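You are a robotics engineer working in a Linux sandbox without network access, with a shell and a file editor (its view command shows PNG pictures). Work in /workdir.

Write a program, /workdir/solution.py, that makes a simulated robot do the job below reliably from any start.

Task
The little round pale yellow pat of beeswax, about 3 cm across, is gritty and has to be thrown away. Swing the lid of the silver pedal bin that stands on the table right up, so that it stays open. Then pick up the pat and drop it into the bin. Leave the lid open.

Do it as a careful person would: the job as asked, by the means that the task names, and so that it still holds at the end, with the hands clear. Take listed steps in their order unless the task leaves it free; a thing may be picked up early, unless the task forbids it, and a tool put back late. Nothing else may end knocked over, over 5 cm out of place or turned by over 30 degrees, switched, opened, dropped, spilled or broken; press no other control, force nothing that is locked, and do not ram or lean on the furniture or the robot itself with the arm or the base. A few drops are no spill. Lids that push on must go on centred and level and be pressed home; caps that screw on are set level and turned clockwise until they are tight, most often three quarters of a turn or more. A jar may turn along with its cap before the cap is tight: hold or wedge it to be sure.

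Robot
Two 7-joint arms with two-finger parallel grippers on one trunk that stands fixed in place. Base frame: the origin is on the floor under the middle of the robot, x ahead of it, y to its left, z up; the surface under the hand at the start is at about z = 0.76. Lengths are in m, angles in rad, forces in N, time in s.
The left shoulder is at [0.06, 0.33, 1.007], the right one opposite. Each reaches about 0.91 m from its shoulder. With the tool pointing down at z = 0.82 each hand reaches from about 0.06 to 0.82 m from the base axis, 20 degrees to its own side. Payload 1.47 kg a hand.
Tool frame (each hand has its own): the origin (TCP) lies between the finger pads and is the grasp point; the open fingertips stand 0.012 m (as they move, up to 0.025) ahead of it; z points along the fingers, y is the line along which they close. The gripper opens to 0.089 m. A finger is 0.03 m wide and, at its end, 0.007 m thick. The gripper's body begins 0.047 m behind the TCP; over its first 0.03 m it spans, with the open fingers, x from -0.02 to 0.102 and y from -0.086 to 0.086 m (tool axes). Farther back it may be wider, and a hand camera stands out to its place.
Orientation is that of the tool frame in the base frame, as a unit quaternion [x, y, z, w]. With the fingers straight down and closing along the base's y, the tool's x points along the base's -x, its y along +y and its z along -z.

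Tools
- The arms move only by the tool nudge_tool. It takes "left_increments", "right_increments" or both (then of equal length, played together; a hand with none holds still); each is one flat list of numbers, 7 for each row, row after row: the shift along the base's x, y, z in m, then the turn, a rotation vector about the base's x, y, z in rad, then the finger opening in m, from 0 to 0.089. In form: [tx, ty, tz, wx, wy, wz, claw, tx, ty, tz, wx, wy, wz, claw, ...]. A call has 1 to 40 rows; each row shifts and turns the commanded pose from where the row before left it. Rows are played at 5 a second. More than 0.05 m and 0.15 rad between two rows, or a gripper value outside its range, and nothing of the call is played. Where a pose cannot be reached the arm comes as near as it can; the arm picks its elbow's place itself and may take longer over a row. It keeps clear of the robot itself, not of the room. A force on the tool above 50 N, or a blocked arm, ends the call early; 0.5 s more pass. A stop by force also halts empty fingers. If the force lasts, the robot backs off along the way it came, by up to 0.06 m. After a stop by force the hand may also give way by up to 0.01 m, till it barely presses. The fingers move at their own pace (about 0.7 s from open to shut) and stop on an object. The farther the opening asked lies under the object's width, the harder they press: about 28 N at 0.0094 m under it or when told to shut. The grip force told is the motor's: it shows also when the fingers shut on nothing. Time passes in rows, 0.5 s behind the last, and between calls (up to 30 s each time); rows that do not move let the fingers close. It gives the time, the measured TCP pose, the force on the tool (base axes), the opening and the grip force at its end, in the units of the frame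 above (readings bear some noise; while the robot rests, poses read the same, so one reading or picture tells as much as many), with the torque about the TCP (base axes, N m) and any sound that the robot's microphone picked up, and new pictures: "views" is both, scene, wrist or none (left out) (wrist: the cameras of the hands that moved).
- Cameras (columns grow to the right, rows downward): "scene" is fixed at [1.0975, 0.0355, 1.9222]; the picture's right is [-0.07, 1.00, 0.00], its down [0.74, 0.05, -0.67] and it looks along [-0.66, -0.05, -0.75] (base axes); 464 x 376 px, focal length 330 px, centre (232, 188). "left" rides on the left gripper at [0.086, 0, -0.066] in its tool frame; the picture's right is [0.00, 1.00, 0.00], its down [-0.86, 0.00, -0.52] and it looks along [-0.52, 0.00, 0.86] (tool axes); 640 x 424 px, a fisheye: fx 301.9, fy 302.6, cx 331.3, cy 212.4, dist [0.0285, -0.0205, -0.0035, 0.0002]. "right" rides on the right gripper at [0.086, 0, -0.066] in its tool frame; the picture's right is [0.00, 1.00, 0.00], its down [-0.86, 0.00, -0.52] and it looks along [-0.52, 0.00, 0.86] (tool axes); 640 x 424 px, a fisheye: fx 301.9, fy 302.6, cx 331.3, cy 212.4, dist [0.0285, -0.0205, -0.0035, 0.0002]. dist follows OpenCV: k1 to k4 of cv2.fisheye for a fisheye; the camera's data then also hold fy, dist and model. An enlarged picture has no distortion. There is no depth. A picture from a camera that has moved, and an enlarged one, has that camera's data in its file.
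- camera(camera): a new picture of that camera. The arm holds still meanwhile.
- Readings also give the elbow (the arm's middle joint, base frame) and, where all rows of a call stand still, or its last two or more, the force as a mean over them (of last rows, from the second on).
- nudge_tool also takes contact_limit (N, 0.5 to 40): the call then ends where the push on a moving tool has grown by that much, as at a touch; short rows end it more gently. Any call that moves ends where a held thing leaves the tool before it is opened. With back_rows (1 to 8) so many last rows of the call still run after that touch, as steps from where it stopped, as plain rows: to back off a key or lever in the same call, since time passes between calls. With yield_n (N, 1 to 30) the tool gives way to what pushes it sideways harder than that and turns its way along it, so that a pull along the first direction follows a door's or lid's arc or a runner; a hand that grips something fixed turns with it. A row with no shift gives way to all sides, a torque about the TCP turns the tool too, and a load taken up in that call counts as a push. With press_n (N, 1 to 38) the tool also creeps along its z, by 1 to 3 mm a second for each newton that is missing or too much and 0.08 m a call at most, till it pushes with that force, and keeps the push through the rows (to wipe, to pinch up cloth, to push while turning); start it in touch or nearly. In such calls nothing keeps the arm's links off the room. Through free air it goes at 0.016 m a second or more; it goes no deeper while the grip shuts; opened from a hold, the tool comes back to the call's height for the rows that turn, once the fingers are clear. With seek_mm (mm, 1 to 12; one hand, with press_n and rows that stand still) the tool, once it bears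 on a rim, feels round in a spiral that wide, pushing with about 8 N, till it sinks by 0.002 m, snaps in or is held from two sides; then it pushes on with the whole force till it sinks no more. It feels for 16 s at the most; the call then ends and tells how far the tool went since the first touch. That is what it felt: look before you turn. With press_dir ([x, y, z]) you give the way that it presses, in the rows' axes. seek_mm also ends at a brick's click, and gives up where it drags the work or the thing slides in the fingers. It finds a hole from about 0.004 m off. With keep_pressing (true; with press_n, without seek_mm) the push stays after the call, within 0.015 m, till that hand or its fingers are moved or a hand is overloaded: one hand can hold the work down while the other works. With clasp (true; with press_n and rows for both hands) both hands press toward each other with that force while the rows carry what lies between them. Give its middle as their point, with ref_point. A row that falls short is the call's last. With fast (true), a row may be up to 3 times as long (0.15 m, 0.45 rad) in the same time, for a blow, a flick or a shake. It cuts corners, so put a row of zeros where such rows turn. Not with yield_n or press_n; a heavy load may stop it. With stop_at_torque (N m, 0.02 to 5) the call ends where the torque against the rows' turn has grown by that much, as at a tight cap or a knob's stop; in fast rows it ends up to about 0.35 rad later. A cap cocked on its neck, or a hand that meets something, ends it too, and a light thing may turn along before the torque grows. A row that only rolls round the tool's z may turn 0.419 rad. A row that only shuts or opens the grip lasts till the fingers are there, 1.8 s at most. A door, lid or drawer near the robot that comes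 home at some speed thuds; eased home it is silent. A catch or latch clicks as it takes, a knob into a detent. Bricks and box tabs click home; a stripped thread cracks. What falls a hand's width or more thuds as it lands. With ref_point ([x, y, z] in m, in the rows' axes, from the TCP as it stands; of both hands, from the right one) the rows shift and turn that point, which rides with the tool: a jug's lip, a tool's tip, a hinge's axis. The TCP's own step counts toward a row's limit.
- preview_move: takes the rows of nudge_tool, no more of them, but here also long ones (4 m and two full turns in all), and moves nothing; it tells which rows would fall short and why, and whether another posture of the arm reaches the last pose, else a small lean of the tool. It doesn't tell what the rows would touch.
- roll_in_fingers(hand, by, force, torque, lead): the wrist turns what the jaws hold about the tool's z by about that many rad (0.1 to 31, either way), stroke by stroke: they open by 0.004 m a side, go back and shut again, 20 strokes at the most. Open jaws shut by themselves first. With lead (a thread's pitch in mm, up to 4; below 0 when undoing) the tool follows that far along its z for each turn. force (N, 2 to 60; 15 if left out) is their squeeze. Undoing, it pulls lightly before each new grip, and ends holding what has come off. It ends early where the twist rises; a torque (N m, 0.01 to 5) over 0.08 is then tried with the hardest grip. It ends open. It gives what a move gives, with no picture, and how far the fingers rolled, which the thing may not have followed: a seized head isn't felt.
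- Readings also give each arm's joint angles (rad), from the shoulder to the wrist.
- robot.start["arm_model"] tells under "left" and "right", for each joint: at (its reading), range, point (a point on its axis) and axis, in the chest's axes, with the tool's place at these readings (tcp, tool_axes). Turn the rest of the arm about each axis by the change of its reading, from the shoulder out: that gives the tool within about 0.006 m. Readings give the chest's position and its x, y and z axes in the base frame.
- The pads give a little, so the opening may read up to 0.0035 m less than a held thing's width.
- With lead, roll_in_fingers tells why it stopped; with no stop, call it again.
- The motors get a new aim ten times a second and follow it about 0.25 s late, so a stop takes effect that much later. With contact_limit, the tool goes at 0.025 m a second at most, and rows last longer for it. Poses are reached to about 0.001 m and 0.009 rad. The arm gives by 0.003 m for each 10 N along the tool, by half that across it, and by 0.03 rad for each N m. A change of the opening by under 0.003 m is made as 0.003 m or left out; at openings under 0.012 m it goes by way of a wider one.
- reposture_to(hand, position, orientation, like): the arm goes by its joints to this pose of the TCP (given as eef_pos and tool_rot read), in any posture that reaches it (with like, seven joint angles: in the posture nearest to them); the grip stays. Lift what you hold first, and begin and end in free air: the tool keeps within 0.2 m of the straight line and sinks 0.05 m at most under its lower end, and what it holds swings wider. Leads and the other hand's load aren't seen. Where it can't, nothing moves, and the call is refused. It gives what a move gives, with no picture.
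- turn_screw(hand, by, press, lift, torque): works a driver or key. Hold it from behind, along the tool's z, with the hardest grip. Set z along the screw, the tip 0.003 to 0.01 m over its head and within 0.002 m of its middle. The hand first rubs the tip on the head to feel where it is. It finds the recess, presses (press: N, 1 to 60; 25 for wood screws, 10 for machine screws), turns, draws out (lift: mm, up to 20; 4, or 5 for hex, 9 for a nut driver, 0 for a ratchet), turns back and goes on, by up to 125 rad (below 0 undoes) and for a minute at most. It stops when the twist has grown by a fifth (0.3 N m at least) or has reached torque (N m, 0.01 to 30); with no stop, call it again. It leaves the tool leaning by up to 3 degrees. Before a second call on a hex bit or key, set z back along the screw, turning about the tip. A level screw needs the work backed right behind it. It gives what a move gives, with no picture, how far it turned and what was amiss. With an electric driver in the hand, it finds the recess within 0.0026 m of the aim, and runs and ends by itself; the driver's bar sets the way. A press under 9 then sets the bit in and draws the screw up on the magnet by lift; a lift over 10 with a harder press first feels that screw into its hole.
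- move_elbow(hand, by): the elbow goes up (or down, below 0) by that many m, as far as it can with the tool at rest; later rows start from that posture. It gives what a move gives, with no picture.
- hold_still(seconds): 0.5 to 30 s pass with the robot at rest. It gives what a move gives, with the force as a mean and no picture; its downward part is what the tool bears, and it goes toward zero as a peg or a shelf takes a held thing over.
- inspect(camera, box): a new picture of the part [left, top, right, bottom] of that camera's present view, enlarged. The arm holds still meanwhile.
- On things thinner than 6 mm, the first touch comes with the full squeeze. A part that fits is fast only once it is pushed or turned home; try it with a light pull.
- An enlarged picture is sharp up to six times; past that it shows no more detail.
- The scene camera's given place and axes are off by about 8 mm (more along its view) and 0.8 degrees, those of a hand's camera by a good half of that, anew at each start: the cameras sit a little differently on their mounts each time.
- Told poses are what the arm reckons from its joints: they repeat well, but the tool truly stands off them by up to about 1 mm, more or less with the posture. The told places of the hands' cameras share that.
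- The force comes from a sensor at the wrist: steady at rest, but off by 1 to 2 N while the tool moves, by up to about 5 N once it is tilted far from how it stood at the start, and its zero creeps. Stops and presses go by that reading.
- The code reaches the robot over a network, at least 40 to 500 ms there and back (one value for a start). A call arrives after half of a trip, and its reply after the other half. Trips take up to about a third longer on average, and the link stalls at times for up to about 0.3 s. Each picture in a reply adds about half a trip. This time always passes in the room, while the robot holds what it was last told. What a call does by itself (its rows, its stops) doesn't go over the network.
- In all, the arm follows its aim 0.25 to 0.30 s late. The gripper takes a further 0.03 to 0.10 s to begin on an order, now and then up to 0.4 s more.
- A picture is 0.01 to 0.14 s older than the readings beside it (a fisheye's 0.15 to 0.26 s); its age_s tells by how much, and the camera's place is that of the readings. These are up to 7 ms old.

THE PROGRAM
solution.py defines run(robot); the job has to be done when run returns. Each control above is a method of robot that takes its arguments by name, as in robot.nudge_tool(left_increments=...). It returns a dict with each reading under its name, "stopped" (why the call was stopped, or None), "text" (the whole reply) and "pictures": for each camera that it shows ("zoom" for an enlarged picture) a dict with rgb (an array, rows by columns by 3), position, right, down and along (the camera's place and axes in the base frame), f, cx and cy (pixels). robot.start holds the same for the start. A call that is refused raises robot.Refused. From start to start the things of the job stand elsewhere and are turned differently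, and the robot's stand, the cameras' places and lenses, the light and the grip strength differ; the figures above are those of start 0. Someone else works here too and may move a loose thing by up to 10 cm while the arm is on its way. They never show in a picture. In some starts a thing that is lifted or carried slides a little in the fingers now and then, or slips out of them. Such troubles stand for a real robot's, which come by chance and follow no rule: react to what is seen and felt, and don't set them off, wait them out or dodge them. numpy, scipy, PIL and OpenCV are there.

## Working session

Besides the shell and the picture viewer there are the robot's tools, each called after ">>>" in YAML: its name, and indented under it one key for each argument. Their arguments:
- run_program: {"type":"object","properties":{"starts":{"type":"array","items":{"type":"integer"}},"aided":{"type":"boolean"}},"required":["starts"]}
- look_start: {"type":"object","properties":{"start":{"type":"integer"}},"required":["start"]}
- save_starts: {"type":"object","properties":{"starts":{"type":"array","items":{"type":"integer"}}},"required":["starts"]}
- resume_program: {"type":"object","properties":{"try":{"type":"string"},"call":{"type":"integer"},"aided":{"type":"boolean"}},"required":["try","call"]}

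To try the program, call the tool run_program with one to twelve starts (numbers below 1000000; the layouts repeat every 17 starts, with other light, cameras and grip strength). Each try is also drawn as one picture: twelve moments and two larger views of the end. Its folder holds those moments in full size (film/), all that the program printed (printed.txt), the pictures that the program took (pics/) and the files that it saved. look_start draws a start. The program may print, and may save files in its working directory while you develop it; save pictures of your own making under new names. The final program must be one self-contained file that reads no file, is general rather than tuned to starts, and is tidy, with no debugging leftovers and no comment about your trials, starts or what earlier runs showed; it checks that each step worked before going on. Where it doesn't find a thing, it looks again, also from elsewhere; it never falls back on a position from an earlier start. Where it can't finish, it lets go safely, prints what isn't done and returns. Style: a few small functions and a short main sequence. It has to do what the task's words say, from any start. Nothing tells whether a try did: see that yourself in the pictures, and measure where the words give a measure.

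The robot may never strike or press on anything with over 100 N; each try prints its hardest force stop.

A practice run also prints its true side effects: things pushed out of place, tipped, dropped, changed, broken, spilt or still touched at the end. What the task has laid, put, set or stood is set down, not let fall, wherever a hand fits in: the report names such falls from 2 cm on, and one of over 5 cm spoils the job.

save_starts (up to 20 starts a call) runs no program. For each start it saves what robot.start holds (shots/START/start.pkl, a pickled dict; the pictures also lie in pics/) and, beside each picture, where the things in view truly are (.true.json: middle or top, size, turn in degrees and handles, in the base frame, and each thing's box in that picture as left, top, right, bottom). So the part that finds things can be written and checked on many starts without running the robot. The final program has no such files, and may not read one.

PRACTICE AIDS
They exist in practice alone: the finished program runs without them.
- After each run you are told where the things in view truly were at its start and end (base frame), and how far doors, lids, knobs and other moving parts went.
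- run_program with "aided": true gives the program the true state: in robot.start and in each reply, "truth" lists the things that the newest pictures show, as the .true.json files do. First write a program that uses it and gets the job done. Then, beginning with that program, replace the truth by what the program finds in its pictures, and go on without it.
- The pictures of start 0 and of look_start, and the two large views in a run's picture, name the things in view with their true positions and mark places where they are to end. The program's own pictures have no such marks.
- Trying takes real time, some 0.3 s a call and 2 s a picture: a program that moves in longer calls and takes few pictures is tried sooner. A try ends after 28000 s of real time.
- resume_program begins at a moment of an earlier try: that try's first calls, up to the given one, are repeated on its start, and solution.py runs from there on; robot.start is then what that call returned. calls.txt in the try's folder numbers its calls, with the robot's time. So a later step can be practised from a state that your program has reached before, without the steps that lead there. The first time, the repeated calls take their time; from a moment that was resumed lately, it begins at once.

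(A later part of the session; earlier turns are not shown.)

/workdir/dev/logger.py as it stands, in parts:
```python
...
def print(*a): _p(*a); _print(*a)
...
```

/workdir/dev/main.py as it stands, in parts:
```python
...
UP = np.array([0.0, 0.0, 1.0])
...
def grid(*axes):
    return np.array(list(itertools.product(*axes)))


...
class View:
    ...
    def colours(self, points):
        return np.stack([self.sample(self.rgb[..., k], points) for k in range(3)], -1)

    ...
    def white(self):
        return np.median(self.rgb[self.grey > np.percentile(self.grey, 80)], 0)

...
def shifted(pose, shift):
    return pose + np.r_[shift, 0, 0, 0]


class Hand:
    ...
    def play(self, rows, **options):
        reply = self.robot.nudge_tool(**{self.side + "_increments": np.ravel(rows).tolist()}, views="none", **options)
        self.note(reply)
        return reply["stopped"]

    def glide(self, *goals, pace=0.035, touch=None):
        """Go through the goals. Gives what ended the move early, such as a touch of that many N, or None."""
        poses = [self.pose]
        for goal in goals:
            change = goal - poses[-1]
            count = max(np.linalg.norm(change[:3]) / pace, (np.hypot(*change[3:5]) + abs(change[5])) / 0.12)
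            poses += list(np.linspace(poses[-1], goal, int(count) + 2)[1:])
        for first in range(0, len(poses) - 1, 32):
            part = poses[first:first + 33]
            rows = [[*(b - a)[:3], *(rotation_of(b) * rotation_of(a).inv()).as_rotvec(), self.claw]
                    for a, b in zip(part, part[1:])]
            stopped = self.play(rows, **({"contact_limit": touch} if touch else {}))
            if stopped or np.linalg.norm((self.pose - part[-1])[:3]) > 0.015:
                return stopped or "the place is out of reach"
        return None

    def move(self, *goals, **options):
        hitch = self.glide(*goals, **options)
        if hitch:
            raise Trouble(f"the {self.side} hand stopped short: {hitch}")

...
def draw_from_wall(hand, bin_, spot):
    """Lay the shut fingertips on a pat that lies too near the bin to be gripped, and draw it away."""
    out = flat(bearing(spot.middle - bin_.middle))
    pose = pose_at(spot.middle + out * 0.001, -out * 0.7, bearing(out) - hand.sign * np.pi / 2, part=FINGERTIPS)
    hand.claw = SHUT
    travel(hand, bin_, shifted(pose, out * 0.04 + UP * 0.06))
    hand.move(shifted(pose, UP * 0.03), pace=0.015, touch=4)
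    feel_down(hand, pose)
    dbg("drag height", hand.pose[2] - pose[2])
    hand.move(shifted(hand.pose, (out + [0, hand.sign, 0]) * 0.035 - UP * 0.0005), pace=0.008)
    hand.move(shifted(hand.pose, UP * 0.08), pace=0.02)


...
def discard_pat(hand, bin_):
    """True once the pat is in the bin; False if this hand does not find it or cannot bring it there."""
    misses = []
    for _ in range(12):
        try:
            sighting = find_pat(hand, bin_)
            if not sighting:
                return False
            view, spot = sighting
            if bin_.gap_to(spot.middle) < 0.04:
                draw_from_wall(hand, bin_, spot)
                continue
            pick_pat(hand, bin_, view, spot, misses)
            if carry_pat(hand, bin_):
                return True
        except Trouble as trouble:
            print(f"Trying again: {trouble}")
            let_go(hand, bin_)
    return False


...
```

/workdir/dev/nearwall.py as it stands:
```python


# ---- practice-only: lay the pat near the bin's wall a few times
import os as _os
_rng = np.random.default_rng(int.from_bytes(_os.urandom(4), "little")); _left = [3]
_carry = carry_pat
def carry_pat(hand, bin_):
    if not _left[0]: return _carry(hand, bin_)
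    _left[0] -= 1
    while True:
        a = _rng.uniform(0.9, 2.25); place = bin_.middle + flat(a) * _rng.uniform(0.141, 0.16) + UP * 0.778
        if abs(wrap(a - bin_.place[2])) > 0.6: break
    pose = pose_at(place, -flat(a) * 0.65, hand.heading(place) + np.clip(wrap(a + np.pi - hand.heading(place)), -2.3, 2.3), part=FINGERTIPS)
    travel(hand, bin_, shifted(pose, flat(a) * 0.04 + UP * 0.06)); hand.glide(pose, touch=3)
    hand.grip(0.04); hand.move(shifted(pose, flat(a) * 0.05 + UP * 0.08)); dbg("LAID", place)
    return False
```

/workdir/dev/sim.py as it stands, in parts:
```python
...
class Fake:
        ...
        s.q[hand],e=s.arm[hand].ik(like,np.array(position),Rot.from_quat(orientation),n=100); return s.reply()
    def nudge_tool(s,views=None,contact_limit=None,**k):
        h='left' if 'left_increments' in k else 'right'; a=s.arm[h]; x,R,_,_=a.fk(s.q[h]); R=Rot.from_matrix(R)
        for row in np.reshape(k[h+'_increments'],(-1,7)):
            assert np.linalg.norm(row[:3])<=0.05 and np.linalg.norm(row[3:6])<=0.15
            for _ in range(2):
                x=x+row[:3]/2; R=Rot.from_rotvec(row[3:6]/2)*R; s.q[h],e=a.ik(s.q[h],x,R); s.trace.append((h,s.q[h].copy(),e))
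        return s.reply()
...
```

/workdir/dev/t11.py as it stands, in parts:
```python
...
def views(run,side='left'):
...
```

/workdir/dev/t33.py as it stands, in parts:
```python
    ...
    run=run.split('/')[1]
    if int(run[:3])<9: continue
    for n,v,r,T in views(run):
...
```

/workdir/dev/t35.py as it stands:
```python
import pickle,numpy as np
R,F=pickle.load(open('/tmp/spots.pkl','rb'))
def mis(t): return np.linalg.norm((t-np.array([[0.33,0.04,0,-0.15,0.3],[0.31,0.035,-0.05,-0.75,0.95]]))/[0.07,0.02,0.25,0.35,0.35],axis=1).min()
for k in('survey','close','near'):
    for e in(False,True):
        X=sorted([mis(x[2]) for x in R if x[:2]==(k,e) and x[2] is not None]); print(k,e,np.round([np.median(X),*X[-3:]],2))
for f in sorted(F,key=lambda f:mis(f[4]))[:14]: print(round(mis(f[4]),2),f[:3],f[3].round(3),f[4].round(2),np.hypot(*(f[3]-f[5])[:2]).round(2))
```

```bash
cd /workdir && grep -A5 -B3 -m2 "drag height" runs/017_start122/log.txt | cut -c1-150; grep -A5 -B3 -m1 "drag height" runs/017_start138/log.txt | cut -c1-150; grep -n "nudge" runs/017_start122/calls.txt | sed -n 30,40p | cut -c1-120
```

```text
49 120.2 l 4 [0.5311, 0.044, 0.8169] [-1.7, -0.4, 1.0] 0.0 [0.04, 0.47, 0.33, 2.01, 0.86, 0.74, -0.49] 
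50 121.5 l 2 [0.5312, 0.0441, 0.7995] [-1.4, -0.2, 1.0] 0.0 [0.04, 0.51, 0.33, 2.01, 0.87, 0.71, -0.52] 
51 123.5 l 13 [0.5317, 0.0449, 0.7903] [-1.4, -0.5, 1.7] 0.0 [0.04, 0.53, 0.33, 2.01, 0.88, 0.7, -0.54] ["stopped in row 7 (left hand): the force on t
   # drag height 0.0032
52 125.9 l 9 [0.5366, 0.1139, 0.7891] [-1.8, -0.5, 1.0] 0.0 [-0.06, 0.5, 0.29, 2.05, 0.85, 0.79, -0.63] 
   TRUE pat of beeswax ([0.527, 0.028, 0.764], -97.0, 0)
53 127.3 l 4 [0.5369, 0.114, 0.8693] [-1.7, -0.6, 0.8] 0.0 [-0.07, 0.33, 0.28, 2.04, 0.79, 0.93, -0.5] 
   # way [[0.54, 0.15, 0.93], [0.55, 0.19, 1.0], [0.56, 0.23, 1.06]] 0.063
54 129.7 l 9 [0.5572, 0.2309, 1.0596] [-0.8, 0.4, 0.0] 0.0 [-0.12, -0.29, 0.29, 2.28, 0.17, 0.59, -0.13] 
--
62 145.7 l 4 [0.531, 0.0465, 0.8176] [-1.8, -0.4, 1.1] 0.0 [0.17, 0.45, 0.18, 2.01, 0.93, 0.78, -0.54] 
63 147.0 l 2 [0.5306, 0.0465, 0.7989] [-1.8, -0.1, 1.2] 0.0 [0.16, 0.5, 0.19, 2.01, 0.96, 0.76, -0.57] 
64 149.0 l 12 [0.531, 0.0468, 0.79] [-1.9, -0.3, 1.2] 0.0 [0.16, 0.52, 0.2, 2.0, 0.97, 0.75, -0.6] ["stopped in row 7 (left hand): the force on the to
   # drag height 0.0029
65 151.4 l 9 [0.5359, 0.1164, 0.789] [-1.6, -0.3, 1.0] 0.0 [0.06, 0.48, 0.14, 2.04, 0.93, 0.83, -0.68] 
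   TRUE pat of beeswax ([0.527, 0.03, 0.764], -97.0, 0)
66 152.9 l 4 [0.536, 0.1161, 0.8693] [-2.0, -0.4, 0.8] 0.0 [0.06, 0.31, 0.13, 2.04, 0.85, 0.96, -0.53] 
   # way [[0.54, 0.15, 0.93], [0.55, 0.19, 1.0], [0.56, 0.23, 1.06]] 0.065
67 155.3 l 9 [0.5568, 0.2305, 1.0597] [-0.8, 0.8, 0.1] 0.0 [0.02, -0.28, 0.17, 2.28, 0.08, 0.6, -0.05] 
47 113.2 l 4 [0.5359, 0.1437, 0.8178] [0.1, 0.0, -0.1] 0.0 [-0.52, 0.64, 0.74, 1.91, 0.3, 0.97, -0.49] 
48 114.5 l 2 [0.5362, 0.1433, 0.7987] [-0.1, -0.1, 0.2] 0.0 [-0.51, 0.69, 0.72, 1.91, 0.29, 0.94, -0.51] 
49 116.5 l 12 [0.5363, 0.1428, 0.7897] [-0.3, -0.1, 0.5] 0.0 [-0.5, 0.7, 0.71, 1.91, 0.28, 0.92, -0.51] ["stopped in row 7 (left hand): the force on t
   # drag height 0.0026
50 119.0 l 9 [0.5515, 0.2103, 0.7891] [-0.3, -0.3, 0.1] 0.0 [-0.57, 0.72, 0.66, 1.84, 0.25, 1.02, -0.59] 
   TRUE pat of beeswax ([0.528, 0.13, 0.764], -103.0, 0)
51 120.4 l 4 [0.551, 0.2099, 0.8681] [0.0, -0.2, 0.0] 0.0 [-0.62, 0.57, 0.71, 1.82, 0.3, 1.18, -0.54] 
   # way [[0.54, 0.25, 0.93], [0.53, 0.3, 1.0], [0.52, 0.34, 1.06]] 0.061
52 124.0 l 15 [0.5189, 0.3424, 1.0604] [1.6, -0.1, 0.0] 0.0 [-0.74, -0.56, 0.63, 2.4, 0.57, 0.71, -0.42] 
38:38 90.0 s nudge_tool
39:39 96.0 s nudge_tool
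41:41 104.3 s nudge_tool
42:42 105.7 s nudge_tool
43:43 106.5 s nudge_tool
45:45 111.8 s nudge_tool
46:46 112.6 s nudge_tool
48:48 117.6 s nudge_tool
49:49 120.2 s nudge_tool
50:50 121.5 s nudge_tool
51:51 123.5 s nudge_tool
```

```bash
cd /workdir && python - <<'E'
import re
s=open('dev/main.py').read()
def rep(a,b):
    global s
    assert s.count(a)==1,a
    s=s.replace(a,b)
rep('''    def glide(self, *goals, pace=0.035, touch=None):
        """Go through the goals. Gives what ended the move early, such as a touch of that many N, or None."""''','''    def glide(self, *goals, pace=0.035, **options):
        """Go through the goals. Gives what ended the move early, such as a touch, or None."""''')
rep('''self.play(rows, **({"contact_limit": touch} if touch else {}))''','''self.play(rows, **options)''')
s=s.replace('touch=','contact_limit=')
rep('''    hand.move(shifted(hand.pose, (out + [0, hand.sign, 0]) * 0.035 - UP * 0.0005), pace=0.008)
''','''    hand.move(*[hand.pose] * 8, shifted(hand.pose, (out + [0, hand.sign, 0]) * 0.03), pace=0.005,
              press_n=5, press_dir=[0, 0, -1])
''')
open('dev/main.py','w').write(s)
E
cat dev/main.py dev/logger.py dev/nearwall.py > solution.py && python -c "import solution" && rm -f log.txt
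```

```text
(no output)
```

>>> run_program:
  starts: [123,138]
  aided: true

```text
start 123: the program ran to its end; ended at 465 s after 185 calls; force stops 0; side effects: none; picture: runs/018_start123/film.png
truly, at the start (base frame, m): bin lid middle [0.535, -0.164, 1.123], turned to -0.0 degrees (shut 0.0, open 94.0); pat of beeswax middle [0.719, 0.123, 0.769], turned -125.0 degrees; bin middle [0.536, -0.164, 0.932], turned -82.0 degrees
truly, at the end (base frame, m): bin lid middle [0.683, -0.144, 1.234], turned to 94.0 degrees (shut 0.0, open 94.0); pat of beeswax middle [0.559, -0.262, 0.797], turned 65.0 degrees; bin middle [0.536, -0.164, 0.932], turned -82.0 degrees
truly, parts that move: bin lid turns from 0 (shut) to 94 (open) degrees: -0 at the start, -0 to 94 on the way, 94 at the end; bin pedal turns from 0 (shut) to 6 (open) degrees: -0 at the start, -0 to -0 on the way, -0 at the end; head of the work lamp turns from -30 (shut) to 20 (open) degrees: 0 at the start, 0 to 0 on the way, 0 at the end; left eye shield of the buffer turns from 0 (shut) to 95 (open) degrees: -0 at the start, -0 to -0 on the way, -0 at the end; switch of the buffer turns from -12 (shut) to 12 (open) degrees: -12 at the start, -12 to -12 on the way, -12 at the end
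Done: the lid is up and the pat is in the bin.

start 138: the program ran to its end; ended at 364 s after 173 calls; force stops 0; side effects: none; picture: runs/018_start138/film.png
truly, at the start (base frame, m): bin lid middle [0.469, 0.002, 1.123], turned to -0.0 degrees (shut 0.0, open 94.0); pat of beeswax middle [0.669, 0.273, 0.769], turned -125.0 degrees; bin middle [0.469, 0.003, 0.932], turned -11.0 degrees
truly, at the end (base frame, m): bin lid middle [0.496, 0.148, 1.234], turned to 94.0 degrees (shut 0.0, open 94.0); pat of beeswax middle [0.478, 0.004, 0.788], turned 170.0 degrees; bin middle [0.469, 0.003, 0.932], turned -11.0 degrees
truly, parts that move: bin lid turns from 0 (shut) to 94 (open) degrees: -0 at the start, -0 to 94 on the way, 94 at the end; bin pedal turns from 0 (shut) to 6 (open) degrees: -0 at the start, -0 to -0 on the way, -0 at the end; head of the work lamp turns from -30 (shut) to 20 (open) degrees: 0 at the start, 0 to 0 on the way, 0 at the end; left eye shield of the buffer turns from 0 (shut) to 95 (open) degrees: -0 at the start, -0 to -0 on the way, -0 at the end; switch of the buffer turns from -12 (shut) to 12 (open) degrees: -12 at the start, -12 to -12 on the way, -12 at the end
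Done: the lid is up and the pat is in the bin.
```

```bash
cd /workdir && python dev/t38.py $(ls runs | grep ^018); grep -A3 -m2 "drag height" runs/018_start138/log.txt | cut -c1-250
```

```text
== 018_start123
gap215 tilt0 err-0 lean0.00 mid10 yaw-172 claw32 h-2.8 HOLD 0.0203
   DRAG gap13 bearing100 tilt0 h3.0
   DRAG gap32 bearing100 tilt0 h3.0
gap45 tilt0 err-0 lean0.30 mid-6 yaw2 claw31 h-7.5 HOLD 0.0203
   DRAG gap13 bearing100 tilt0 h2.9
   DRAG gap20 bearing99 tilt0 h3.1
   DRAG gap80 bearing76 tilt0 h-4.8
gap80 tilt0 err-0 lean0.14 mid-10 yaw-2 claw37 h-8.2 HOLD 0.0272
   DRAG gap19 bearing75 tilt0 h3.0
gap44 tilt0 err-0 lean0.31 mid-4 yaw1 claw37 h-7.9 HOLD 0.0268
== 018_start138
gap211 tilt0 err0 lean0.00 mid10 yaw-168 claw31 h-2.9 HOLD 0.0216
   DRAG gap69 bearing108 tilt0 h-5.2
gap69 tilt0 err-1 lean0.19 mid-7 yaw1 claw33 h-7.9 HOLD 0.0232
   DRAG gap19 bearing96 tilt0 h3.0
gap42 tilt0 err-1 lean0.31 mid-7 yaw-3 claw30 h-7.7 HOLD 0.0204
   DRAG gap13 bearing63 tilt0 h2.7
   DRAG gap30 bearing65 tilt0 h2.6
gap43 tilt0 err0 lean0.29 mid-3 yaw1 claw30 h-7.9 HOLD 0.0204
   # drag height -0.0052
56 127.5 l 20 [0.4709, 0.2209, 0.7819] [0.1, -2.7, 4.4] 0.0 [-0.12, 0.29, 0.11, 2.36, 1.01, 0.82, -0.87] 
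57 128.9 l 4 [0.4706, 0.2213, 0.861] [1.1, -0.2, -0.3] 0.0 [-0.13, 0.08, 0.09, 2.37, 0.88, 0.96, -0.68] 
   # way [[0.49, 0.26, 0.93], [0.5, 0.3, 0.99], [0.52, 0.34, 1.06]] 0.057
--
   # drag height 0.003
95 200.9 l 20 [0.4491, 0.2222, 0.782] [0.9, -1.0, 1.7] 0.0 [-0.24, 0.21, 0.25, 2.49, 1.13, 0.72, -0.88] 
   TRUE pat of beeswax ([0.454, 0.169, 0.764], 88.0, 0)
96 202.3 l 4 [0.4489, 0.2223, 0.8614] [1.1, -0.2, -0.2] 0.0 [-0.25, -0.03, 0.22, 2.51, 0.98, 0.89, -0.65] 
```

```bash
cd /workdir && grep -B14 -m1 "drag height -" runs/018_start138/log.txt | cut -c1-150; echo; grep -B12 -m1 "drag height -" runs/018_start123/log.txt | cut -c1-150; echo; grep -B7 "no longer" runs/016_start1{31,29}/log.txt | grep -E "TRUE|grasp|^.{20,30}-[0-9]" | cut -c18-130
```

```text
   # spots [([0.7271, -0.1145], [0.41, 0.12, -0.48, -0.38, 1.58], 5.3), ([0.2814, -0.0483], [0.19, 0.13, -0.42, -0.57, 1.47], 5.3)]
   # way [[0.56, 0.33, 1.06], [0.6, 0.32, 1.06], [0.64, 0.3, 1.06]] 0.058
45 105.0 l 9 [0.6391, 0.3015, 1.0596] [1.5, 0.2, 0.0] 0.0888 [-0.26, -0.04, 0.3, 2.03, 0.02, 0.59, -0.92] 
46 106.0 l 2 [0.6387, 0.3018, 1.0596] [1.5, 0.1, 0.5] 0.0888 [-0.26, -0.04, 0.3, 2.04, 0.02, 0.59, -0.91] 
   # spots [([0.472, 0.1456], [0.39, 0.05, -0.4, -0.01, 0.19], 1.9), ([0.7266, 0.0781], [0.4, 0.11, -0.44, 0.4, 0.5], 4.4)]
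   # way [[0.58, 0.27, 0.99], [0.52, 0.24, 0.92], [0.46, 0.21, 0.86]] 0.025
49 110.5 l 9 [0.4621, 0.2128, 0.856] [1.1, -0.1, 0.3] 0.0888 [-0.04, -0.09, 0.19, 2.58, 1.01, 0.57, -1.92] 
   # spots [([0.471, 0.1443], [0.36, 0.04, -0.44, -0.14, 0.27], 1.8)]
   # way [[0.47, 0.22, 0.85], [0.47, 0.21, 0.85], [0.47, 0.2, 0.85]] 0.025
52 116.2 l 15 [0.4716, 0.2011, 0.8472] [0.5, -0.3, 0.1] 0.0 [-0.1, 0.11, 0.12, 2.38, 0.94, 0.9, -0.69] 
53 118.8 l 4 [0.4715, 0.1615, 0.8171] [0.6, -0.3, 0.3] 0.0 [-0.04, 0.2, 0.18, 2.38, 1.04, 0.79, -0.73] 
   TRUE pat of beeswax ([0.408, 0.187, 0.764], -93.0, 0)
54 120.1 l 2 [0.4711, 0.1615, 0.7986] [0.7, -0.2, 0.3] 0.0 [-0.04, 0.25, 0.18, 2.37, 1.08, 0.76, -0.78] 
55 122.9 l 12 [0.471, 0.1616, 0.7819] [0.4, 0.1, 0.5] 0.0 [-0.03, 0.3, 0.18, 2.36, 1.09, 0.73, -0.8] ["stopped in row 11 (left hand): the force on the
   # drag height -0.0052

114 292.8 l 12 [0.5849, 0.1778, 1.06] [0.3, -0.3, 0.2] 0.0 [0.05, -0.15, 0.22, 2.15, 0.06, 0.59, -0.04] 
115 294.7 l 2 [0.5845, 0.178, 1.0596] [0.1, 0.1, 0.2] 0.0887 [0.05, -0.15, 0.22, 2.15, 0.06, 0.59, -0.04] 
   # spots [([0.5144, -0.0089], [0.38, 0.04, -0.38, 0.05, 0.25], 1.8), ([0.778, -0.0738], [0.36, 0.11, -0.58, 0.39, 0.58], 4.5)]
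   # way [[0.54, 0.13, 0.99], [0.5, 0.08, 0.93], [0.46, 0.03, 0.86]] 0.035
118 299.8 l 9 [0.4623, 0.0291, 0.8611] [-0.1, 0.3, 0.2] 0.0887 [0.35, 0.09, 0.31, 2.42, 1.08, 0.24, -1.0] 
   # spots [([0.5125, -0.0101], [0.35, 0.04, -0.32, -0.1, 0.28], 1.3)]
   # way [[0.48, 0.04, 0.86], [0.49, 0.04, 0.85], [0.5, 0.05, 0.85]] 0.035
121 304.7 l 9 [0.5032, 0.0466, 0.8478] [-0.2, 0.4, 0.4] 0.0 [0.23, 0.24, 0.21, 2.25, 1.18, 0.58, -0.43] 
122 307.7 l 4 [0.5101, 0.0065, 0.8161] [0.2, 0.5, 0.4] 0.0 [0.28, 0.38, 0.25, 2.15, 1.24, 0.48, -0.47] 
   TRUE pat of beeswax ([0.585, 0.035, 0.764], 127.0, 0)
123 309.4 l 2 [0.5102, 0.007, 0.7997] [0.0, 0.5, 0.1] 0.0 [0.27, 0.42, 0.26, 2.15, 1.3, 0.45, -0.52] 
124 312.5 l 13 [0.51, 0.0068, 0.7823] [-0.1, 0.7, 0.8] 0.0 [0.27, 0.47, 0.27, 2.13, 1.34, 0.44, -0.58] ["stopped in row 11 (left hand): the force on t
   # drag height -0.0048

/log.txt-   # grasp [0.5492, 0.1046, 0.793, 0.0, -0.0, 0.0696] 0.0309
/log.txt-43 105.7 l 9 [0.5502, 0.1049, 0.8723] [-0.1, -0.2, 0.2] 0.0308 [-0.18, 0.42, 0.69, 1.89, -0.32, 0.95, 0.
/log.txt-44 108.2 l 3 [0.5487, 0.1047, 0.8272] [0.2, 0.0, 0.2] 0.0308 [-0.15, 0.48, 0.64, 1.93, -0.38, 0.85, 0.76
/log.txt-   TRUE pat of beeswax ([0.494, 0.143, 0.764], 19.0, 0)
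/log.txt-   # grasp [0.4658, 0.0555, 0.7965, 0.0641, -0.3024, 1.789] 0.0304
/log.txt-47 125.9 l 24 [0.4651, 0.0549, 0.8763] [-0.1, 0.3, -0.8] 0.0304 [0.13, 0.08, 0.41, 2.3, 0.32, 0.6, 2.07]
/log.txt-48 128.6 l 3 [0.4662, 0.0549, 0.8313] [-0.1, 0.3, -0.6] 0.0304 [0.13, 0.19, 0.42, 2.34, 0.36, 0.45, 2.01
/log.txt-   TRUE pat of beeswax ([0.546, 0.047, 0.764], 80.0, 0)
/log.txt-   TRUE pat of beeswax ([0.547, 0.047, 0.764], 80.0, 0)
```

```bash
cd /workdir && python - <<'E'
s=open('dev/main.py').read()
def rep(a,b):
    global s
    assert s.count(a)==1,a
    s=s.replace(a,b)
rep('''    hand.move(*[hand.pose] * 8, shifted(hand.pose, (out + [0, hand.sign, 0]) * 0.03), pace=0.005,
              press_n=5, press_dir=[0, 0, -1])
''','''    dwell, drawn = [hand.pose] * 8, shifted(hand.pose, (out + [0, hand.sign, 0]) * 0.025)
    hand.move(*dwell, drawn, pace=0.004, press_n=5, press_dir=[0, 0, -1])
''')
rep("for _ in range(12):","for _ in range(15):")
open('dev/main.py','w').write(s)
E
cat dev/main.py dev/logger.py dev/inject.py > solution.py && python -c "import solution" && rm -f log.txt
```

```text
(no output)
```

>>> run_program:
  starts: [139,140,141,142,143,144,145,147,150,155]
  aided: true

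```text
start 139: the program ran to its end; ended at 108 s after 45 calls; force stops 0; side effects: none; picture: runs/019_start139/film.png
truly, at the start (base frame, m): bin lid middle [0.503, -0.109, 1.123], turned to -0.0 degrees (shut 0.0, open 94.0); pat of beeswax middle [0.719, 0.123, 0.769], turned -125.0 degrees; bin middle [0.504, -0.11, 0.932], turned -151.0 degrees
truly, at the end (base frame, m): bin lid middle [0.575, -0.24, 1.234], turned to 94.0 degrees (shut 0.0, open 94.0); pat of beeswax middle [0.532, -0.072, 0.788], turned -22.0 degrees; bin middle [0.504, -0.11, 0.932], turned -152.0 degrees
truly, parts that move: bin lid turns from 0 (shut) to 94 (open) degrees: -0 at the start, -0 to 94 on the way, 94 at the end; bin pedal turns from 0 (shut) to 6 (open) degrees: -0 at the start, -0 to -0 on the way, -0 at the end
Looking into the bin: the left hand stopped short: INJECTED drop
Done: the lid is up and the pat is in the bin.

start 140: the program ran to its end; ended at 111 s after 45 calls; force stops 0; side effects: none; picture: runs/019_start140/film.png
truly, at the start (base frame, m): bin lid middle [0.535, -0.164, 1.123], turned to -0.0 degrees (shut 0.0, open 94.0); pat of beeswax middle [0.719, 0.123, 0.769], turned -125.0 degrees; bin middle [0.536, -0.164, 0.932], turned -82.0 degrees
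truly, at the end (base frame, m): bin lid middle [0.683, -0.144, 1.234], turned to 94.0 degrees (shut 0.0, open 94.0); pat of beeswax middle [0.541, -0.151, 0.788], turned -67.0 degrees; bin middle [0.536, -0.164, 0.932], turned -82.0 degrees
truly, parts that move: bin lid turns from 0 (shut) to 94 (open) degrees: -0 at the start, -0 to 94 on the way, 94 at the end; bin pedal turns from 0 (shut) to 6 (open) degrees: -0 at the start, -0 to -0 on the way, -0 at the end; head of the work lamp turns from -30 (shut) to 20 (open) degrees: 0 at the start, 0 to 0 on the way, 0 at the end
Looking into the bin: the left hand stopped short: INJECTED drop
Done: the lid is up and the pat is in the bin.

start 141: the program ran to its end; ended at 209 s after 107 calls; force stops 0; side effects: none; picture: runs/019_start141/film.png
truly, at the start (base frame, m): bin lid middle [0.496, -0.09, 1.123], turned to -0.0 degrees (shut 0.0, open 94.0); pat of beeswax middle [0.719, 0.323, 0.769], turned -125.0 degrees; bin middle [0.496, -0.091, 0.932], turned -167.0 degrees
truly, at the end (base frame, m): bin lid middle [0.529, -0.236, 1.234], turned to 94.0 degrees (shut 0.0, open 94.0); pat of beeswax middle [0.496, -0.077, 0.794], turned 123.0 degrees; bin middle [0.495, -0.092, 0.932], turned -167.0 degrees
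truly, parts that move: bin lid turns from 0 (shut) to 94 (open) degrees: -0 at the start, -0 to 94 on the way, 94 at the end; bin pedal turns from 0 (shut) to 6 (open) degrees: -0 at the start, -0 to -0 on the way, -0 at the end; left eye shield of the buffer turns from 0 (shut) to 95 (open) degrees: -0 at the start, -0 to -0 on the way, -0 at the end; switch of the buffer turns from -12 (shut) to 12 (open) degrees: -12 at the start, -12 to -12 on the way, -12 at the end
Trying again: the left hand stopped short: INJECTED drop
Looking into the bin: the left hand stopped short: INJECTED drop
Trying again: the left hand stopped short: stopped in row 31 (left hand): the held thing left the tool; the commanded pose is now the measured one
Done: the lid is up and the pat is in the bin.

start 142: the program ran to its end; ended at 109 s after 45 calls; force stops 0; side effects: none; picture: runs/019_start142/film.png
truly, at the start (base frame, m): bin lid middle [0.538, -0.154, 1.123], turned to -0.0 degrees (shut 0.0, open 94.0); pat of beeswax middle [0.769, 0.173, 0.769], turned -125.0 degrees; bin middle [0.539, -0.154, 0.932], turned -108.0 degrees
truly, at the end (base frame, m): bin lid middle [0.68, -0.199, 1.234], turned to 94.0 degrees (shut 0.0, open 94.0); pat of beeswax middle [0.618, -0.218, 0.788], turned 42.0 degrees; bin middle [0.539, -0.154, 0.932], turned -107.0 degrees
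truly, parts that move: bin lid turns from 0 (shut) to 94 (open) degrees: -0 at the start, -0 to 94 on the way, 94 at the end; bin pedal turns from 0 (shut) to 6 (open) degrees: -0 at the start, -0 to -0 on the way, -0 at the end
Looking into the bin: the left hand stopped short: INJECTED drop
Done: the lid is up and the pat is in the bin.

start 143: the program ran to its end; ended at 110 s after 45 calls; force stops 0; side effects: none; picture: runs/019_start143/film.png
truly, at the start (base frame, m): bin lid middle [0.474, -0.129, 1.123], turned to -0.0 degrees (shut 0.0, open 94.0); pat of beeswax middle [0.719, 0.323, 0.769], turned -125.0 degrees; bin middle [0.474, -0.13, 0.932], turned -155.0 degrees
truly, at the end (base frame, m): bin lid middle [0.536, -0.264, 1.234], turned to 94.0 degrees (shut 0.0, open 94.0); pat of beeswax middle [0.498, -0.065, 0.794], turned -115.0 degrees; bin middle [0.474, -0.13, 0.932], turned -155.0 degrees
truly, parts that move: bin lid turns from 0 (shut) to 94 (open) degrees: -0 at the start, -0 to 94 on the way, 94 at the end; bin pedal turns from 0 (shut) to 6 (open) degrees: -0 at the start, -0 to -0 on the way, -0 at the end; left eye shield of the buffer turns from 0 (shut) to 95 (open) degrees: -0 at the start, -0 to -0 on the way, -0 at the end
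Looking into the bin: the left hand stopped short: INJECTED drop
Done: the lid is up and the pat is in the bin.

start 144: the program ran to its end; ended at 118 s after 45 calls; force stops 0; side effects: none; picture: runs/019_start144/film.png
truly, at the start (base frame, m): bin lid middle [0.492, -0.108, 1.123], turned to -0.0 degrees (shut 0.0, open 94.0); pat of beeswax middle [0.719, 0.223, 0.769], turned -125.0 degrees; bin middle [0.493, -0.109, 0.932], turned -133.0 degrees
truly, at the end (base frame, m): bin lid middle [0.601, -0.21, 1.234], turned to 94.0 degrees (shut 0.0, open 94.0); pat of beeswax middle [0.537, -0.172, 0.788], turned -131.0 degrees; bin middle [0.493, -0.109, 0.932], turned -133.0 degrees
truly, parts that move: bin lid turns from 0 (shut) to 94 (open) degrees: -0 at the start, -0 to 94 on the way, 94 at the end; bin pedal turns from 0 (shut) to 6 (open) degrees: -0 at the start, -0 to -0 on the way, -0 at the end
Looking into the bin: the left hand stopped short: INJECTED drop
Done: the lid is up and the pat is in the bin.

start 145: the program ran to its end; ended at 140 s after 61 calls; force stops 0; side effects: none; picture: runs/019_start145/film.png
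truly, at the start (base frame, m): bin lid middle [0.517, -0.055, 1.123], turned to -0.0 degrees (shut 0.0, open 94.0); pat of beeswax middle [0.719, 0.223, 0.769], turned -125.0 degrees; bin middle [0.517, -0.054, 0.932], turned -12.0 degrees
truly, at the end (base frame, m): bin lid middle [0.547, 0.091, 1.234], turned to 94.0 degrees (shut 0.0, open 94.0); pat of beeswax middle [0.541, -0.076, 0.788], turned -13.0 degrees; bin middle [0.517, -0.054, 0.932], turned -12.0 degrees
truly, parts that move: bin lid turns from 0 (shut) to 94 (open) degrees: -0 at the start, -0 to 94 on the way, 94 at the end; bin pedal turns from 0 (shut) to 6 (open) degrees: -0 at the start, -0 to -0 on the way, -0 at the end; left eye shield of the buffer turns from 0 (shut) to 95 (open) degrees: -0 at the start, -0 to -0 on the way, -0 at the end
Trying again: the left hand stopped short: INJECTED drop
Done: the lid is up and the pat is in the bin.

start 147: the program ran to its end; ended at 200 s after 86 calls; force stops 0; side effects: none; picture: runs/019_start147/film.png
truly, at the start (base frame, m): bin lid middle [0.526, -0.096, 1.123], turned to -0.0 degrees (shut 0.0, open 94.0); pat of beeswax middle [0.769, 0.123, 0.769], turned -125.0 degrees; bin middle [0.526, -0.095, 0.932], turned -18.0 degrees
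truly, at the end (base frame, m): bin lid middle [0.572, 0.046, 1.234], turned to 94.0 degrees (shut 0.0, open 94.0); pat of beeswax middle [0.498, -0.1, 0.794], turned 141.0 degrees; bin middle [0.526, -0.095, 0.932], turned -18.0 degrees
truly, parts that move: bin lid turns from 0 (shut) to 94 (open) degrees: -0 at the start, -0 to 94 on the way, 94 at the end; bin pedal turns from 0 (shut) to 6 (open) degrees: -0 at the start, -0 to -0 on the way, -0 at the end
Trying again: the left hand stopped short: INJECTED drop
Looking into the bin: the left hand stopped short: INJECTED drop
Done: the lid is up and the pat is in the bin.

start 150: the program ran to its end; ended at 170 s after 77 calls; force stops 0; side effects: none; picture: runs/019_start150/film.png
truly, at the start (base frame, m): bin lid middle [0.491, -0.065, 1.123], turned to -0.0 degrees (shut 0.0, open 94.0); pat of beeswax middle [0.719, 0.223, 0.769], turned -125.0 degrees; bin middle [0.491, -0.064, 0.932], turned -16.0 degrees
truly, at the end (base frame, m): bin lid middle [0.532, 0.078, 1.234], turned to 94.0 degrees (shut 0.0, open 94.0); pat of beeswax middle [0.504, -0.116, 0.788], turned -72.0 degrees; bin middle [0.491, -0.064, 0.932], turned -16.0 degrees
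truly, parts that move: bin lid turns from 0 (shut) to 94 (open) degrees: -0 at the start, -0 to 94 on the way, 94 at the end; bin pedal turns from 0 (shut) to 6 (open) degrees: -0 at the start, -0 to -0 on the way, -0 at the end; left eye shield of the buffer turns from 0 (shut) to 95 (open) degrees: -0 at the start, -0 to -0 on the way, -0 at the end
Trying again: the left hand stopped short: INJECTED drop
Trying again: the left hand stopped short: INJECTED drop
Done: the lid is up and the pat is in the bin.

start 155: the program ran to its end; ended at 169 s after 79 calls; force stops 0; side effects: wax pat on the floor; picture: runs/019_start155/film.png
truly, at the start (base frame, m): bin lid middle [0.469, 0.002, 1.123], turned to -0.0 degrees (shut 0.0, open 94.0); pat of beeswax middle [0.669, 0.273, 0.769], turned -125.0 degrees; bin middle [0.469, 0.003, 0.932], turned -11.0 degrees
truly, at the end (base frame, m): bin lid middle [0.496, 0.148, 1.234], turned to 94.0 degrees (shut 0.0, open 94.0); bin middle [0.469, 0.003, 0.932], turned -11.0 degrees
truly, parts that move: bin lid turns from 0 (shut) to 94 (open) degrees: -0 at the start, -0 to 94 on the way, 94 at the end; bin pedal turns from 0 (shut) to 6 (open) degrees: -0 at the start, -0 to -0 on the way, -0 at the end; head of the work lamp turns from -30 (shut) to 20 (open) degrees: 0 at the start, 0 to 0 on the way, 0 at the end; right eye shield of the buffer turns from 0 (shut) to 95 (open) degrees: -0 at the start, -0 to -0 on the way, -0 at the end; switch of the buffer turns from -12 (shut) to 12 (open) degrees: -12 at the start, -12 to -12 on the way, -12 at the end; wheels of the buffer turns from 0 (shut) to 360 (open) degrees: 0 at the start, 0 to 0 on the way, 0 at the end; left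 eye shield of the buffer turns from 0 (shut) to 95 (open) degrees: -0 at the start, -0 to -0 on the way, -0 at the end
Looking into the bin: the left hand stopped short: INJECTED drop
Not done: the pat is not seen in the bin (neither hand could find it or bring it there).
```

```bash
cd /workdir && sed -n '/holds/,/in bin/p' runs/019_start155/log.txt | cut -c1-150; for f in runs/01[5-9]*/log.txt runs/01[01]*/log.txt; do grep -H -B12 "left the tool" $f | grep -E "holds|left the tool" | grep -v -E "Try|Looking" | cut -c6-75,150-260; done | grep -B1 "left the tool" | cut -c1-130
```

```text
   # holds 0.0212 0.5615
   # way [[0.62, 0.29, 0.88], [0.57, 0.29, 0.88], [0.52, 0.29, 0.89]] 0.049
   # way [[0.52, 0.29, 0.98], [0.51, 0.3, 1.07], [0.51, 0.29, 1.16]] 0.027
   # way [[0.36, 0.31, 1.16], [0.32, 0.12, 1.17], [0.45, -0.01, 1.17]] 0.026
   # way [[0.45, -0.01, 1.18], [0.45, -0.01, 1.18], [0.45, -0.01, 1.18]] 0.042
35 97.3 l 32 [0.5144, 0.3003, 1.0694] [-1.4, 0.4, -1.5] 0.0212 [-0.07, -0.58, 0.18, 2.76, 0.16, -0.01, -0.04] 
   TRUE pat of beeswax ([0.538, 0.3, 1.067], -17.0, 56)
36 102.5 l 32 [0.3415, 0.2178, 1.1658] [-1.4, 0.2, -1.5] 0.0 [-0.01, -1.48, 0.43, 2.83, 0.28, 0.69, 0.17] 
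   TRUE pat of beeswax ([0.01, 0.223, 0.01], -158.0, 90)
Looking into the bin: the left hand stopped short: INJECTED drop
37 104.3 l 2 [0.3415, 0.2178, 1.1658] [-1.3, 0.2, -1.7] 0.0889 [-0.01, -1.48, 0.43, 2.83, 0.28, 0.69, 0.17] 
   # way [[0.32, 0.14, 1.17], [0.37, 0.05, 1.18], [0.45, -0.01, 1.18]] 0.029
38 108.7 l 14 [0.4518, -0.0148, 1.1813] [-0.8, 0.1, -0.4] 0.0889 [-0.63, -0.6, 1.12, 1.79, 0.26, 1.09, 0.49] 
   # mouth [0.4729, 0.014, -1.7581] 0.6845238
   # in bin 0 0.022636026
015_start114/log.txt-   # holds 0.008 0.6462
015_start114/log.txt:79 197.6 l 32 [0.4665, 0.0937, 1.1646] [0.2, 0.2,opped in row 26 (left hand): the held thing left the tool; t
015_start120/log.txt-   # holds 0.0204 0.5769
015_start120/log.txt:138 346.5 l 32 [0.5556, 0.1995, 1.1332] [-0.6, -1 'stopped in row 29 (left hand): the held thing left the too
016_start124/log.txt-   # holds 0.0204 0.4231
016_start124/log.txt:74 173.0 l 3 [0.4485, 0.1061, 0.8465] [-0.2, -0.1left hand): the held thing left the tool; the commanded pose
016_start131/log.txt-   # holds 0.0209 0.5385
016_start131/log.txt:35 90.5 l 32 [0.511, 0.1137, 0.8725] [-0.2, -0.4,ped in row 25 (left hand): the held thing left the tool; the
016_start131/log.txt:199 444.8 l 7 [0.4169, 0.0109, 0.7924] [-0.1, 0.4(left hand): the held thing left the tool; the commanded pos
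016_start138/log.txt:70 154.9 l 7 [0.5227, 0.1599, 0.8195] [-0.3, 0.0,left hand): the held thing left the tool; the commanded pose
019_start141/log.txt-   # holds 0.008 0.6923
019_start141/log.txt:80 167.1 l 32 [0.5485, 0.2041, 1.0253] [0.0, 0.1,stopped in row 31 (left hand): the held thing left the tool;
011_start16/log.txt-   # holds 0.0204 0.6154
011_start16/log.txt:35 85.6 l 32 [0.5448, 0.1157, 1.1656] [0.3, 0.0, -opped in row 28 (left hand): the held thing left the tool; t
011_start16/log.txt-   # holds 0.02 0.5
011_start16/log.txt:61 133.8 l 32 [0.5735, 0.1908, 1.1619] [0.3, -0.4,opped in row 26 (left hand): the held thing left the tool; t
011_start6/log.txt-   # holds 0.0204 0.4231
011_start6/log.txt:35 83.2 l 32 [0.5926, 0.1479, 1.1549] [-0.4, -0.7, ped in row 24 (left hand): the held thing left the tool; the
```

```bash
cd /workdir && cat > dev/t39.py <<'E'
import glob,re,sys,numpy as np
S={}
def add(k,v,f): S.setdefault(k,[]).append((round(float(v),3),f.split('/')[1]))
for f in sorted(glob.glob('runs/*/log.txt')):
    if int(f[5:8])<int(sys.argv[1]): continue
    nb=0;b=None;first=True
    for l in open(f):
        w=l.split()
        if 'TRUE bin (' in l:
            t=eval(l.split('bin ')[1])
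            if b is None: b=t
            else: add('binmove mm',-1000*np.hypot(t[0][0]-b[0][0],t[0][1]-b[0][1]),f)
        if l.startswith('   # bin'):
            p=eval(l[9:l.index(']')+1]); sc=l[l.index(']')+1:].split()[0]; k='bin0' if nb==0 else 'bin1'; nb+=1
            add(k,sc,f)
            if b: add(k+' err mm',-1000*np.hypot(p[0]-b[0][0],p[1]-b[0][1]),f); add(k+' yaw',-abs((np.degrees(p[2])-b[1]+90+180)%360-180),f)
        if l.startswith('   # lid'): add('lid deg',w[2],f); add('lid fit',w[3],f)
        if l.startswith('   # mouth'):
            add('mouth',w[-1],f); p=eval(l[11:l.index(']')+1])
            if b: add('mouth err mm',-1000*np.hypot(p[0]-b[0][0],p[1]-b[0][1]),f)
        if l.startswith('   # holds') and float(w[2])>0.004: add('holds',w[3],f)
        if l.startswith('   # height') and first: add('-height mm',-1000*float(w[2]),f); first=False
for k,v in S.items():
    v.sort(); print(k,len(v),'median',v[len(v)//2][0],'worst',v[:4])
E
python dev/t39.py 13
```

```text
bin0 54 median 1.643 worst [(1.316, '015_start120'), (1.416, '019_start145'), (1.42, '015_start119'), (1.432, '013_start2')]
bin0 err mm 54 median -3.228 worst [(-6.301, '014_start104'), (-6.162, '016_start128'), (-5.547, '019_start155'), (-5.456, '014_start110')]
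bin0 yaw 54 median -0.719 worst [(-3.346, '014_start110'), (-3.327, '016_start128'), (-2.28, '019_start144'), (-2.12, '013_start8')]
bin1 54 median 1.206 worst [(0.882, '013_start8'), (0.935, '013_start16'), (0.964, '019_start144'), (0.986, '013_start0')]
bin1 err mm 54 median -3.5 worst [(-6.912, '016_start133'), (-6.801, '013_start16'), (-6.353, '016_start129'), (-6.243, '017_start129')]
bin1 yaw 54 median -0.31 worst [(-1.444, '014_start110'), (-1.047, '015_start119'), (-1.0, '015_start115'), (-0.934, '013_start15')]
lid deg 54 median 92.5 worst [(92.0, '014_start105'), (92.0, '014_start107'), (92.0, '014_start109'), (92.0, '014_start110')]
lid fit 54 median 0.883 worst [(0.754, '016_start131'), (0.775, '015_start112'), (0.787, '014_start104'), (0.82, '017_start138')]
-height mm 54 median 3.2 worst [(1.0, '015_start121'), (1.1, '014_start103'), (1.5, '015_start118'), (1.7, '014_start100')]
holds 96 median 0.538 worst [(0.146, '015_start113'), (0.169, '015_start116'), (0.177, '015_start116'), (0.192, '015_start120')]
mouth 55 median 0.72 worst [(0.652, '013_start2'), (0.653, '016_start128'), (0.654, '015_start121'), (0.658, '015_start113')]
mouth err mm 55 median -9.621 worst [(-17.374, '015_start113'), (-16.644, '015_start114'), (-16.546, '015_start117'), (-15.532, '013_start16')]
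binmove mm 14 median -1.0 worst [(-7.071, '016_start124'), (-1.414, '014_start111'), (-1.414, '016_start124'), (-1.414, '019_start141')]
```

```bash
cd /workdir && export MALLOC_MMAP_THRESHOLD_=1000000000 MALLOC_TRIM_THRESHOLD_=1000000000 OMP_NUM_THREADS=1 && cat > dev/t40.py <<'E'
from t11 import *
import glob
R=[]
for run in sorted(glob.glob('runs/01[3-9]*/log.pkl')):
    run=run.split('/')[1]
    for n,v,r,T in views(run):
        if r['left_grip_force']>5 and r['left_width']>0.005 and r['left_eef_pos'][2]<0.9:
            B=m.grid(np.linspace(-0.025, 0.025, 26), np.linspace(-0.004, 0.004, 5), [0.022])
            P=r['left_eef_pos']+Rot.from_quat(r['left_tool_rot']).apply(B)
            red,green,blue=np.log(v.colours(P)/v.white()+0.03).T
            im=v.rgb.astype(np.uint8).copy()
            x,y,z=((P-v.position)@v.axes.T).T; off=np.hypot(x,y); a=np.arctan2(off,z); ok=(green-blue>0.17)&(red-green<0.16)
            big=cv2.resize(im[170:340,246:416],None,fx=2,fy=2)
            for X,Y,o in zip(v.centre[0]+v.focus[0]*x*a/off,v.centre[1]+v.focus[1]*y*a/off,ok): cv2.circle(big,(int((X-246)*2),int((Y-170)*2)),1,(0,255,0) if o else (255,0,0),-1)
            R.append((ok.mean(),run,n,big,np.percentile(green-blue,90)))
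R.sort(key=lambda x:x[0]); 
for x in R[:6]+R[-2:]: print(x[:3],x[4])
ims=[x[3] for x in R[:6]+R[-2:]]
Image.fromarray(np.vstack([np.hstack(ims[k:k+4]) for k in (0,4)])).save('pics/a.png')
E
python dev/t40.py
```

```text
(np.float64(0.14615384615384616), '015_start113', 59) 0.27395734
(np.float64(0.16923076923076924), '015_start116', 52) 0.35352403
(np.float64(0.17692307692307693), '015_start116', 70) 0.36647192
(np.float64(0.19230769230769232), '015_start120', 161) 0.34101766
(np.float64(0.2153846153846154), '019_start141', 52) 0.3022411
(np.float64(0.2846153846153846), '015_start118', 34) 0.3212507
(np.float64(0.6923076923076923), '019_start141', 79) 0.40319952
(np.float64(0.7076923076923077), '015_start112', 61) 0.36084807
```

View /workdir/pics/a.png

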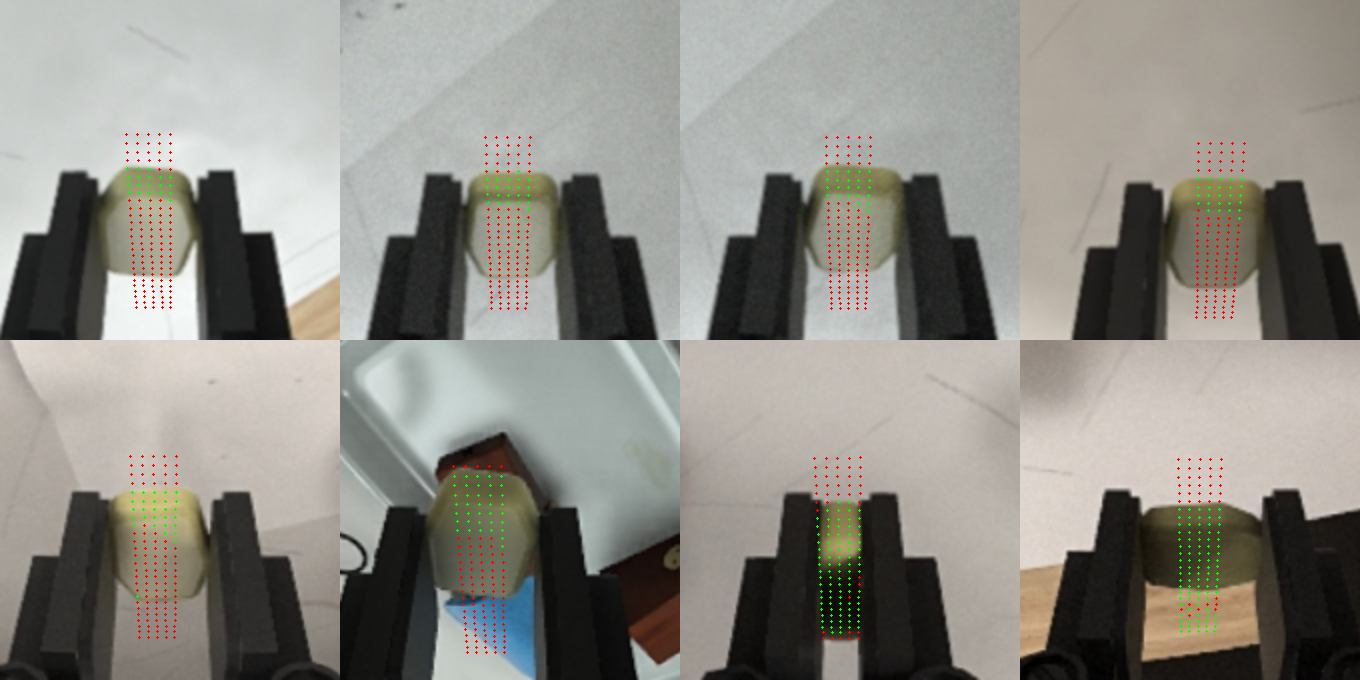

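```bash
cd /workdir && export MALLOC_MMAP_THRESHOLD_=1000000000 MALLOC_TRIM_THRESHOLD_=1000000000 OMP_NUM_THREADS=1 && sed -i 's/ok=(green-blue>0.17)/ok=(green-blue>0.11)/' dev/t40.py && python dev/t40.py | head -4 && sed -i "s/if int(run\[:3\])<9: continue/if int(run[:3])<13: continue/" dev/t33.py && python dev/t33.py | cut -c1-200 && python dev/t35.py | head -14
```

```text
(np.float64(0.3153846153846154), '015_start120', 161) 0.34101766
(np.float64(0.4230769230769231), '015_start112', 115) 0.3611451
(np.float64(0.4230769230769231), '015_start113', 59) 0.27395734
(np.float64(0.4230769230769231), '016_start128', 81) 0.3573174
survey False 202 [('015_start112', 78, array([0.444, 0.054, 0.764])), ('015_start112', 98, array([0.461, 0.047, 0.764])), ('015_start121', 64, array([0.369, 0.121, 0.764])), ('015_start121', 68, array
   mean [ 0.36  0.04 -0.21 -0.06  0.28] sd [0.02 0.01 0.2  0.14 0.07] 
   min [ 0.28  0.02 -0.74 -1.37  0.07] max [0.4  0.06 0.18 0.08 0.85]
survey True 10 []
   mean [ 0.28  0.03 -0.12 -0.74  1.01] sd [0.01 0.   0.14 0.2  0.14] 
   min [ 0.25  0.02 -0.36 -1.17  0.68] max [ 0.3   0.04  0.15 -0.55  1.22]
close False 201 []
   mean [ 0.36  0.04 -0.15 -0.09  0.27] sd [0.01 0.01 0.17 0.03 0.02] 
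   min [ 0.33  0.03 -0.5  -0.17  0.2 ] max [ 0.4   0.06  0.2  -0.03  0.35]
close True 10 []
   mean [ 0.33  0.04 -0.09 -0.84  1.04] sd [0.01 0.   0.11 0.09 0.09] 
   min [ 0.29  0.03 -0.23 -1.07  0.79] max [ 0.34  0.04  0.18 -0.75  1.12]
near False 145 [('015_start112', 73, array([0.444, 0.054, 0.764])), ('016_start131', 46, array([0.494, 0.143, 0.764]))]
   mean [ 0.35  0.04 -0.07  0.02  0.39] sd [0.03 0.01 0.11 0.08 0.08] 
   min [ 0.22  0.02 -0.4  -0.15  0.16] max [0.39 0.06 0.14 0.24 0.53]
near True 10 []
   mean [ 0.33  0.04 -0.19 -0.2   1.35] sd [0.01 0.   0.12 0.49 0.2 ] 
   min [ 0.31  0.03 -0.51 -0.73  1.04] max [ 0.36  0.05 -0.    0.54  1.76]
751
survey False [1.15 2.76 3.   3.25]
survey True [0.88 1.38 1.54 1.56]
close False [0.93 1.83 2.04 2.05]
close True [0.71 0.98 1.22 1.26]
near False [0.96 1.82 1.83 1.91]
near True [2.6  3.25 3.25 3.27]
2.29 ('survey', '016_start124', 105) [0.425 0.01  0.768] [ 0.38  0.05 -0.37  0.34  0.36] 0.12
2.51 ('survey', '016_start124', 117) [0.429 0.005 0.768] [ 0.39  0.06 -0.44  0.28  0.34] 0.12
2.59 ('survey', '016_start124', 125) [0.445 0.001 0.768] [ 0.39  0.06 -0.47  0.28  0.28] 0.11
2.86 ('survey', '016_start124', 129) [ 0.419 -0.024  0.768] [ 0.37  0.06 -0.47  0.46  0.45] 0.11
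3.07 ('survey', '016_start124', 21) [ 0.609 -0.2    0.768] [ 0.21  0.07 -0.48 -0.11  0.56] 0.16
3.11 ('survey', '016_start124', 59) [ 0.609 -0.199  0.768] [ 0.21  0.07 -0.48 -0.04  0.55] 0.16
3.28 ('survey', '016_start124', 105) [ 0.608 -0.198  0.768] [ 0.21  0.07 -0.5   0.12  0.57] 0.16
3.35 ('survey', '019_start144', 21) [0.745 0.542 0.768] [ 0.22  0.05 -0.31 -1.22  0.08] 0.7
```

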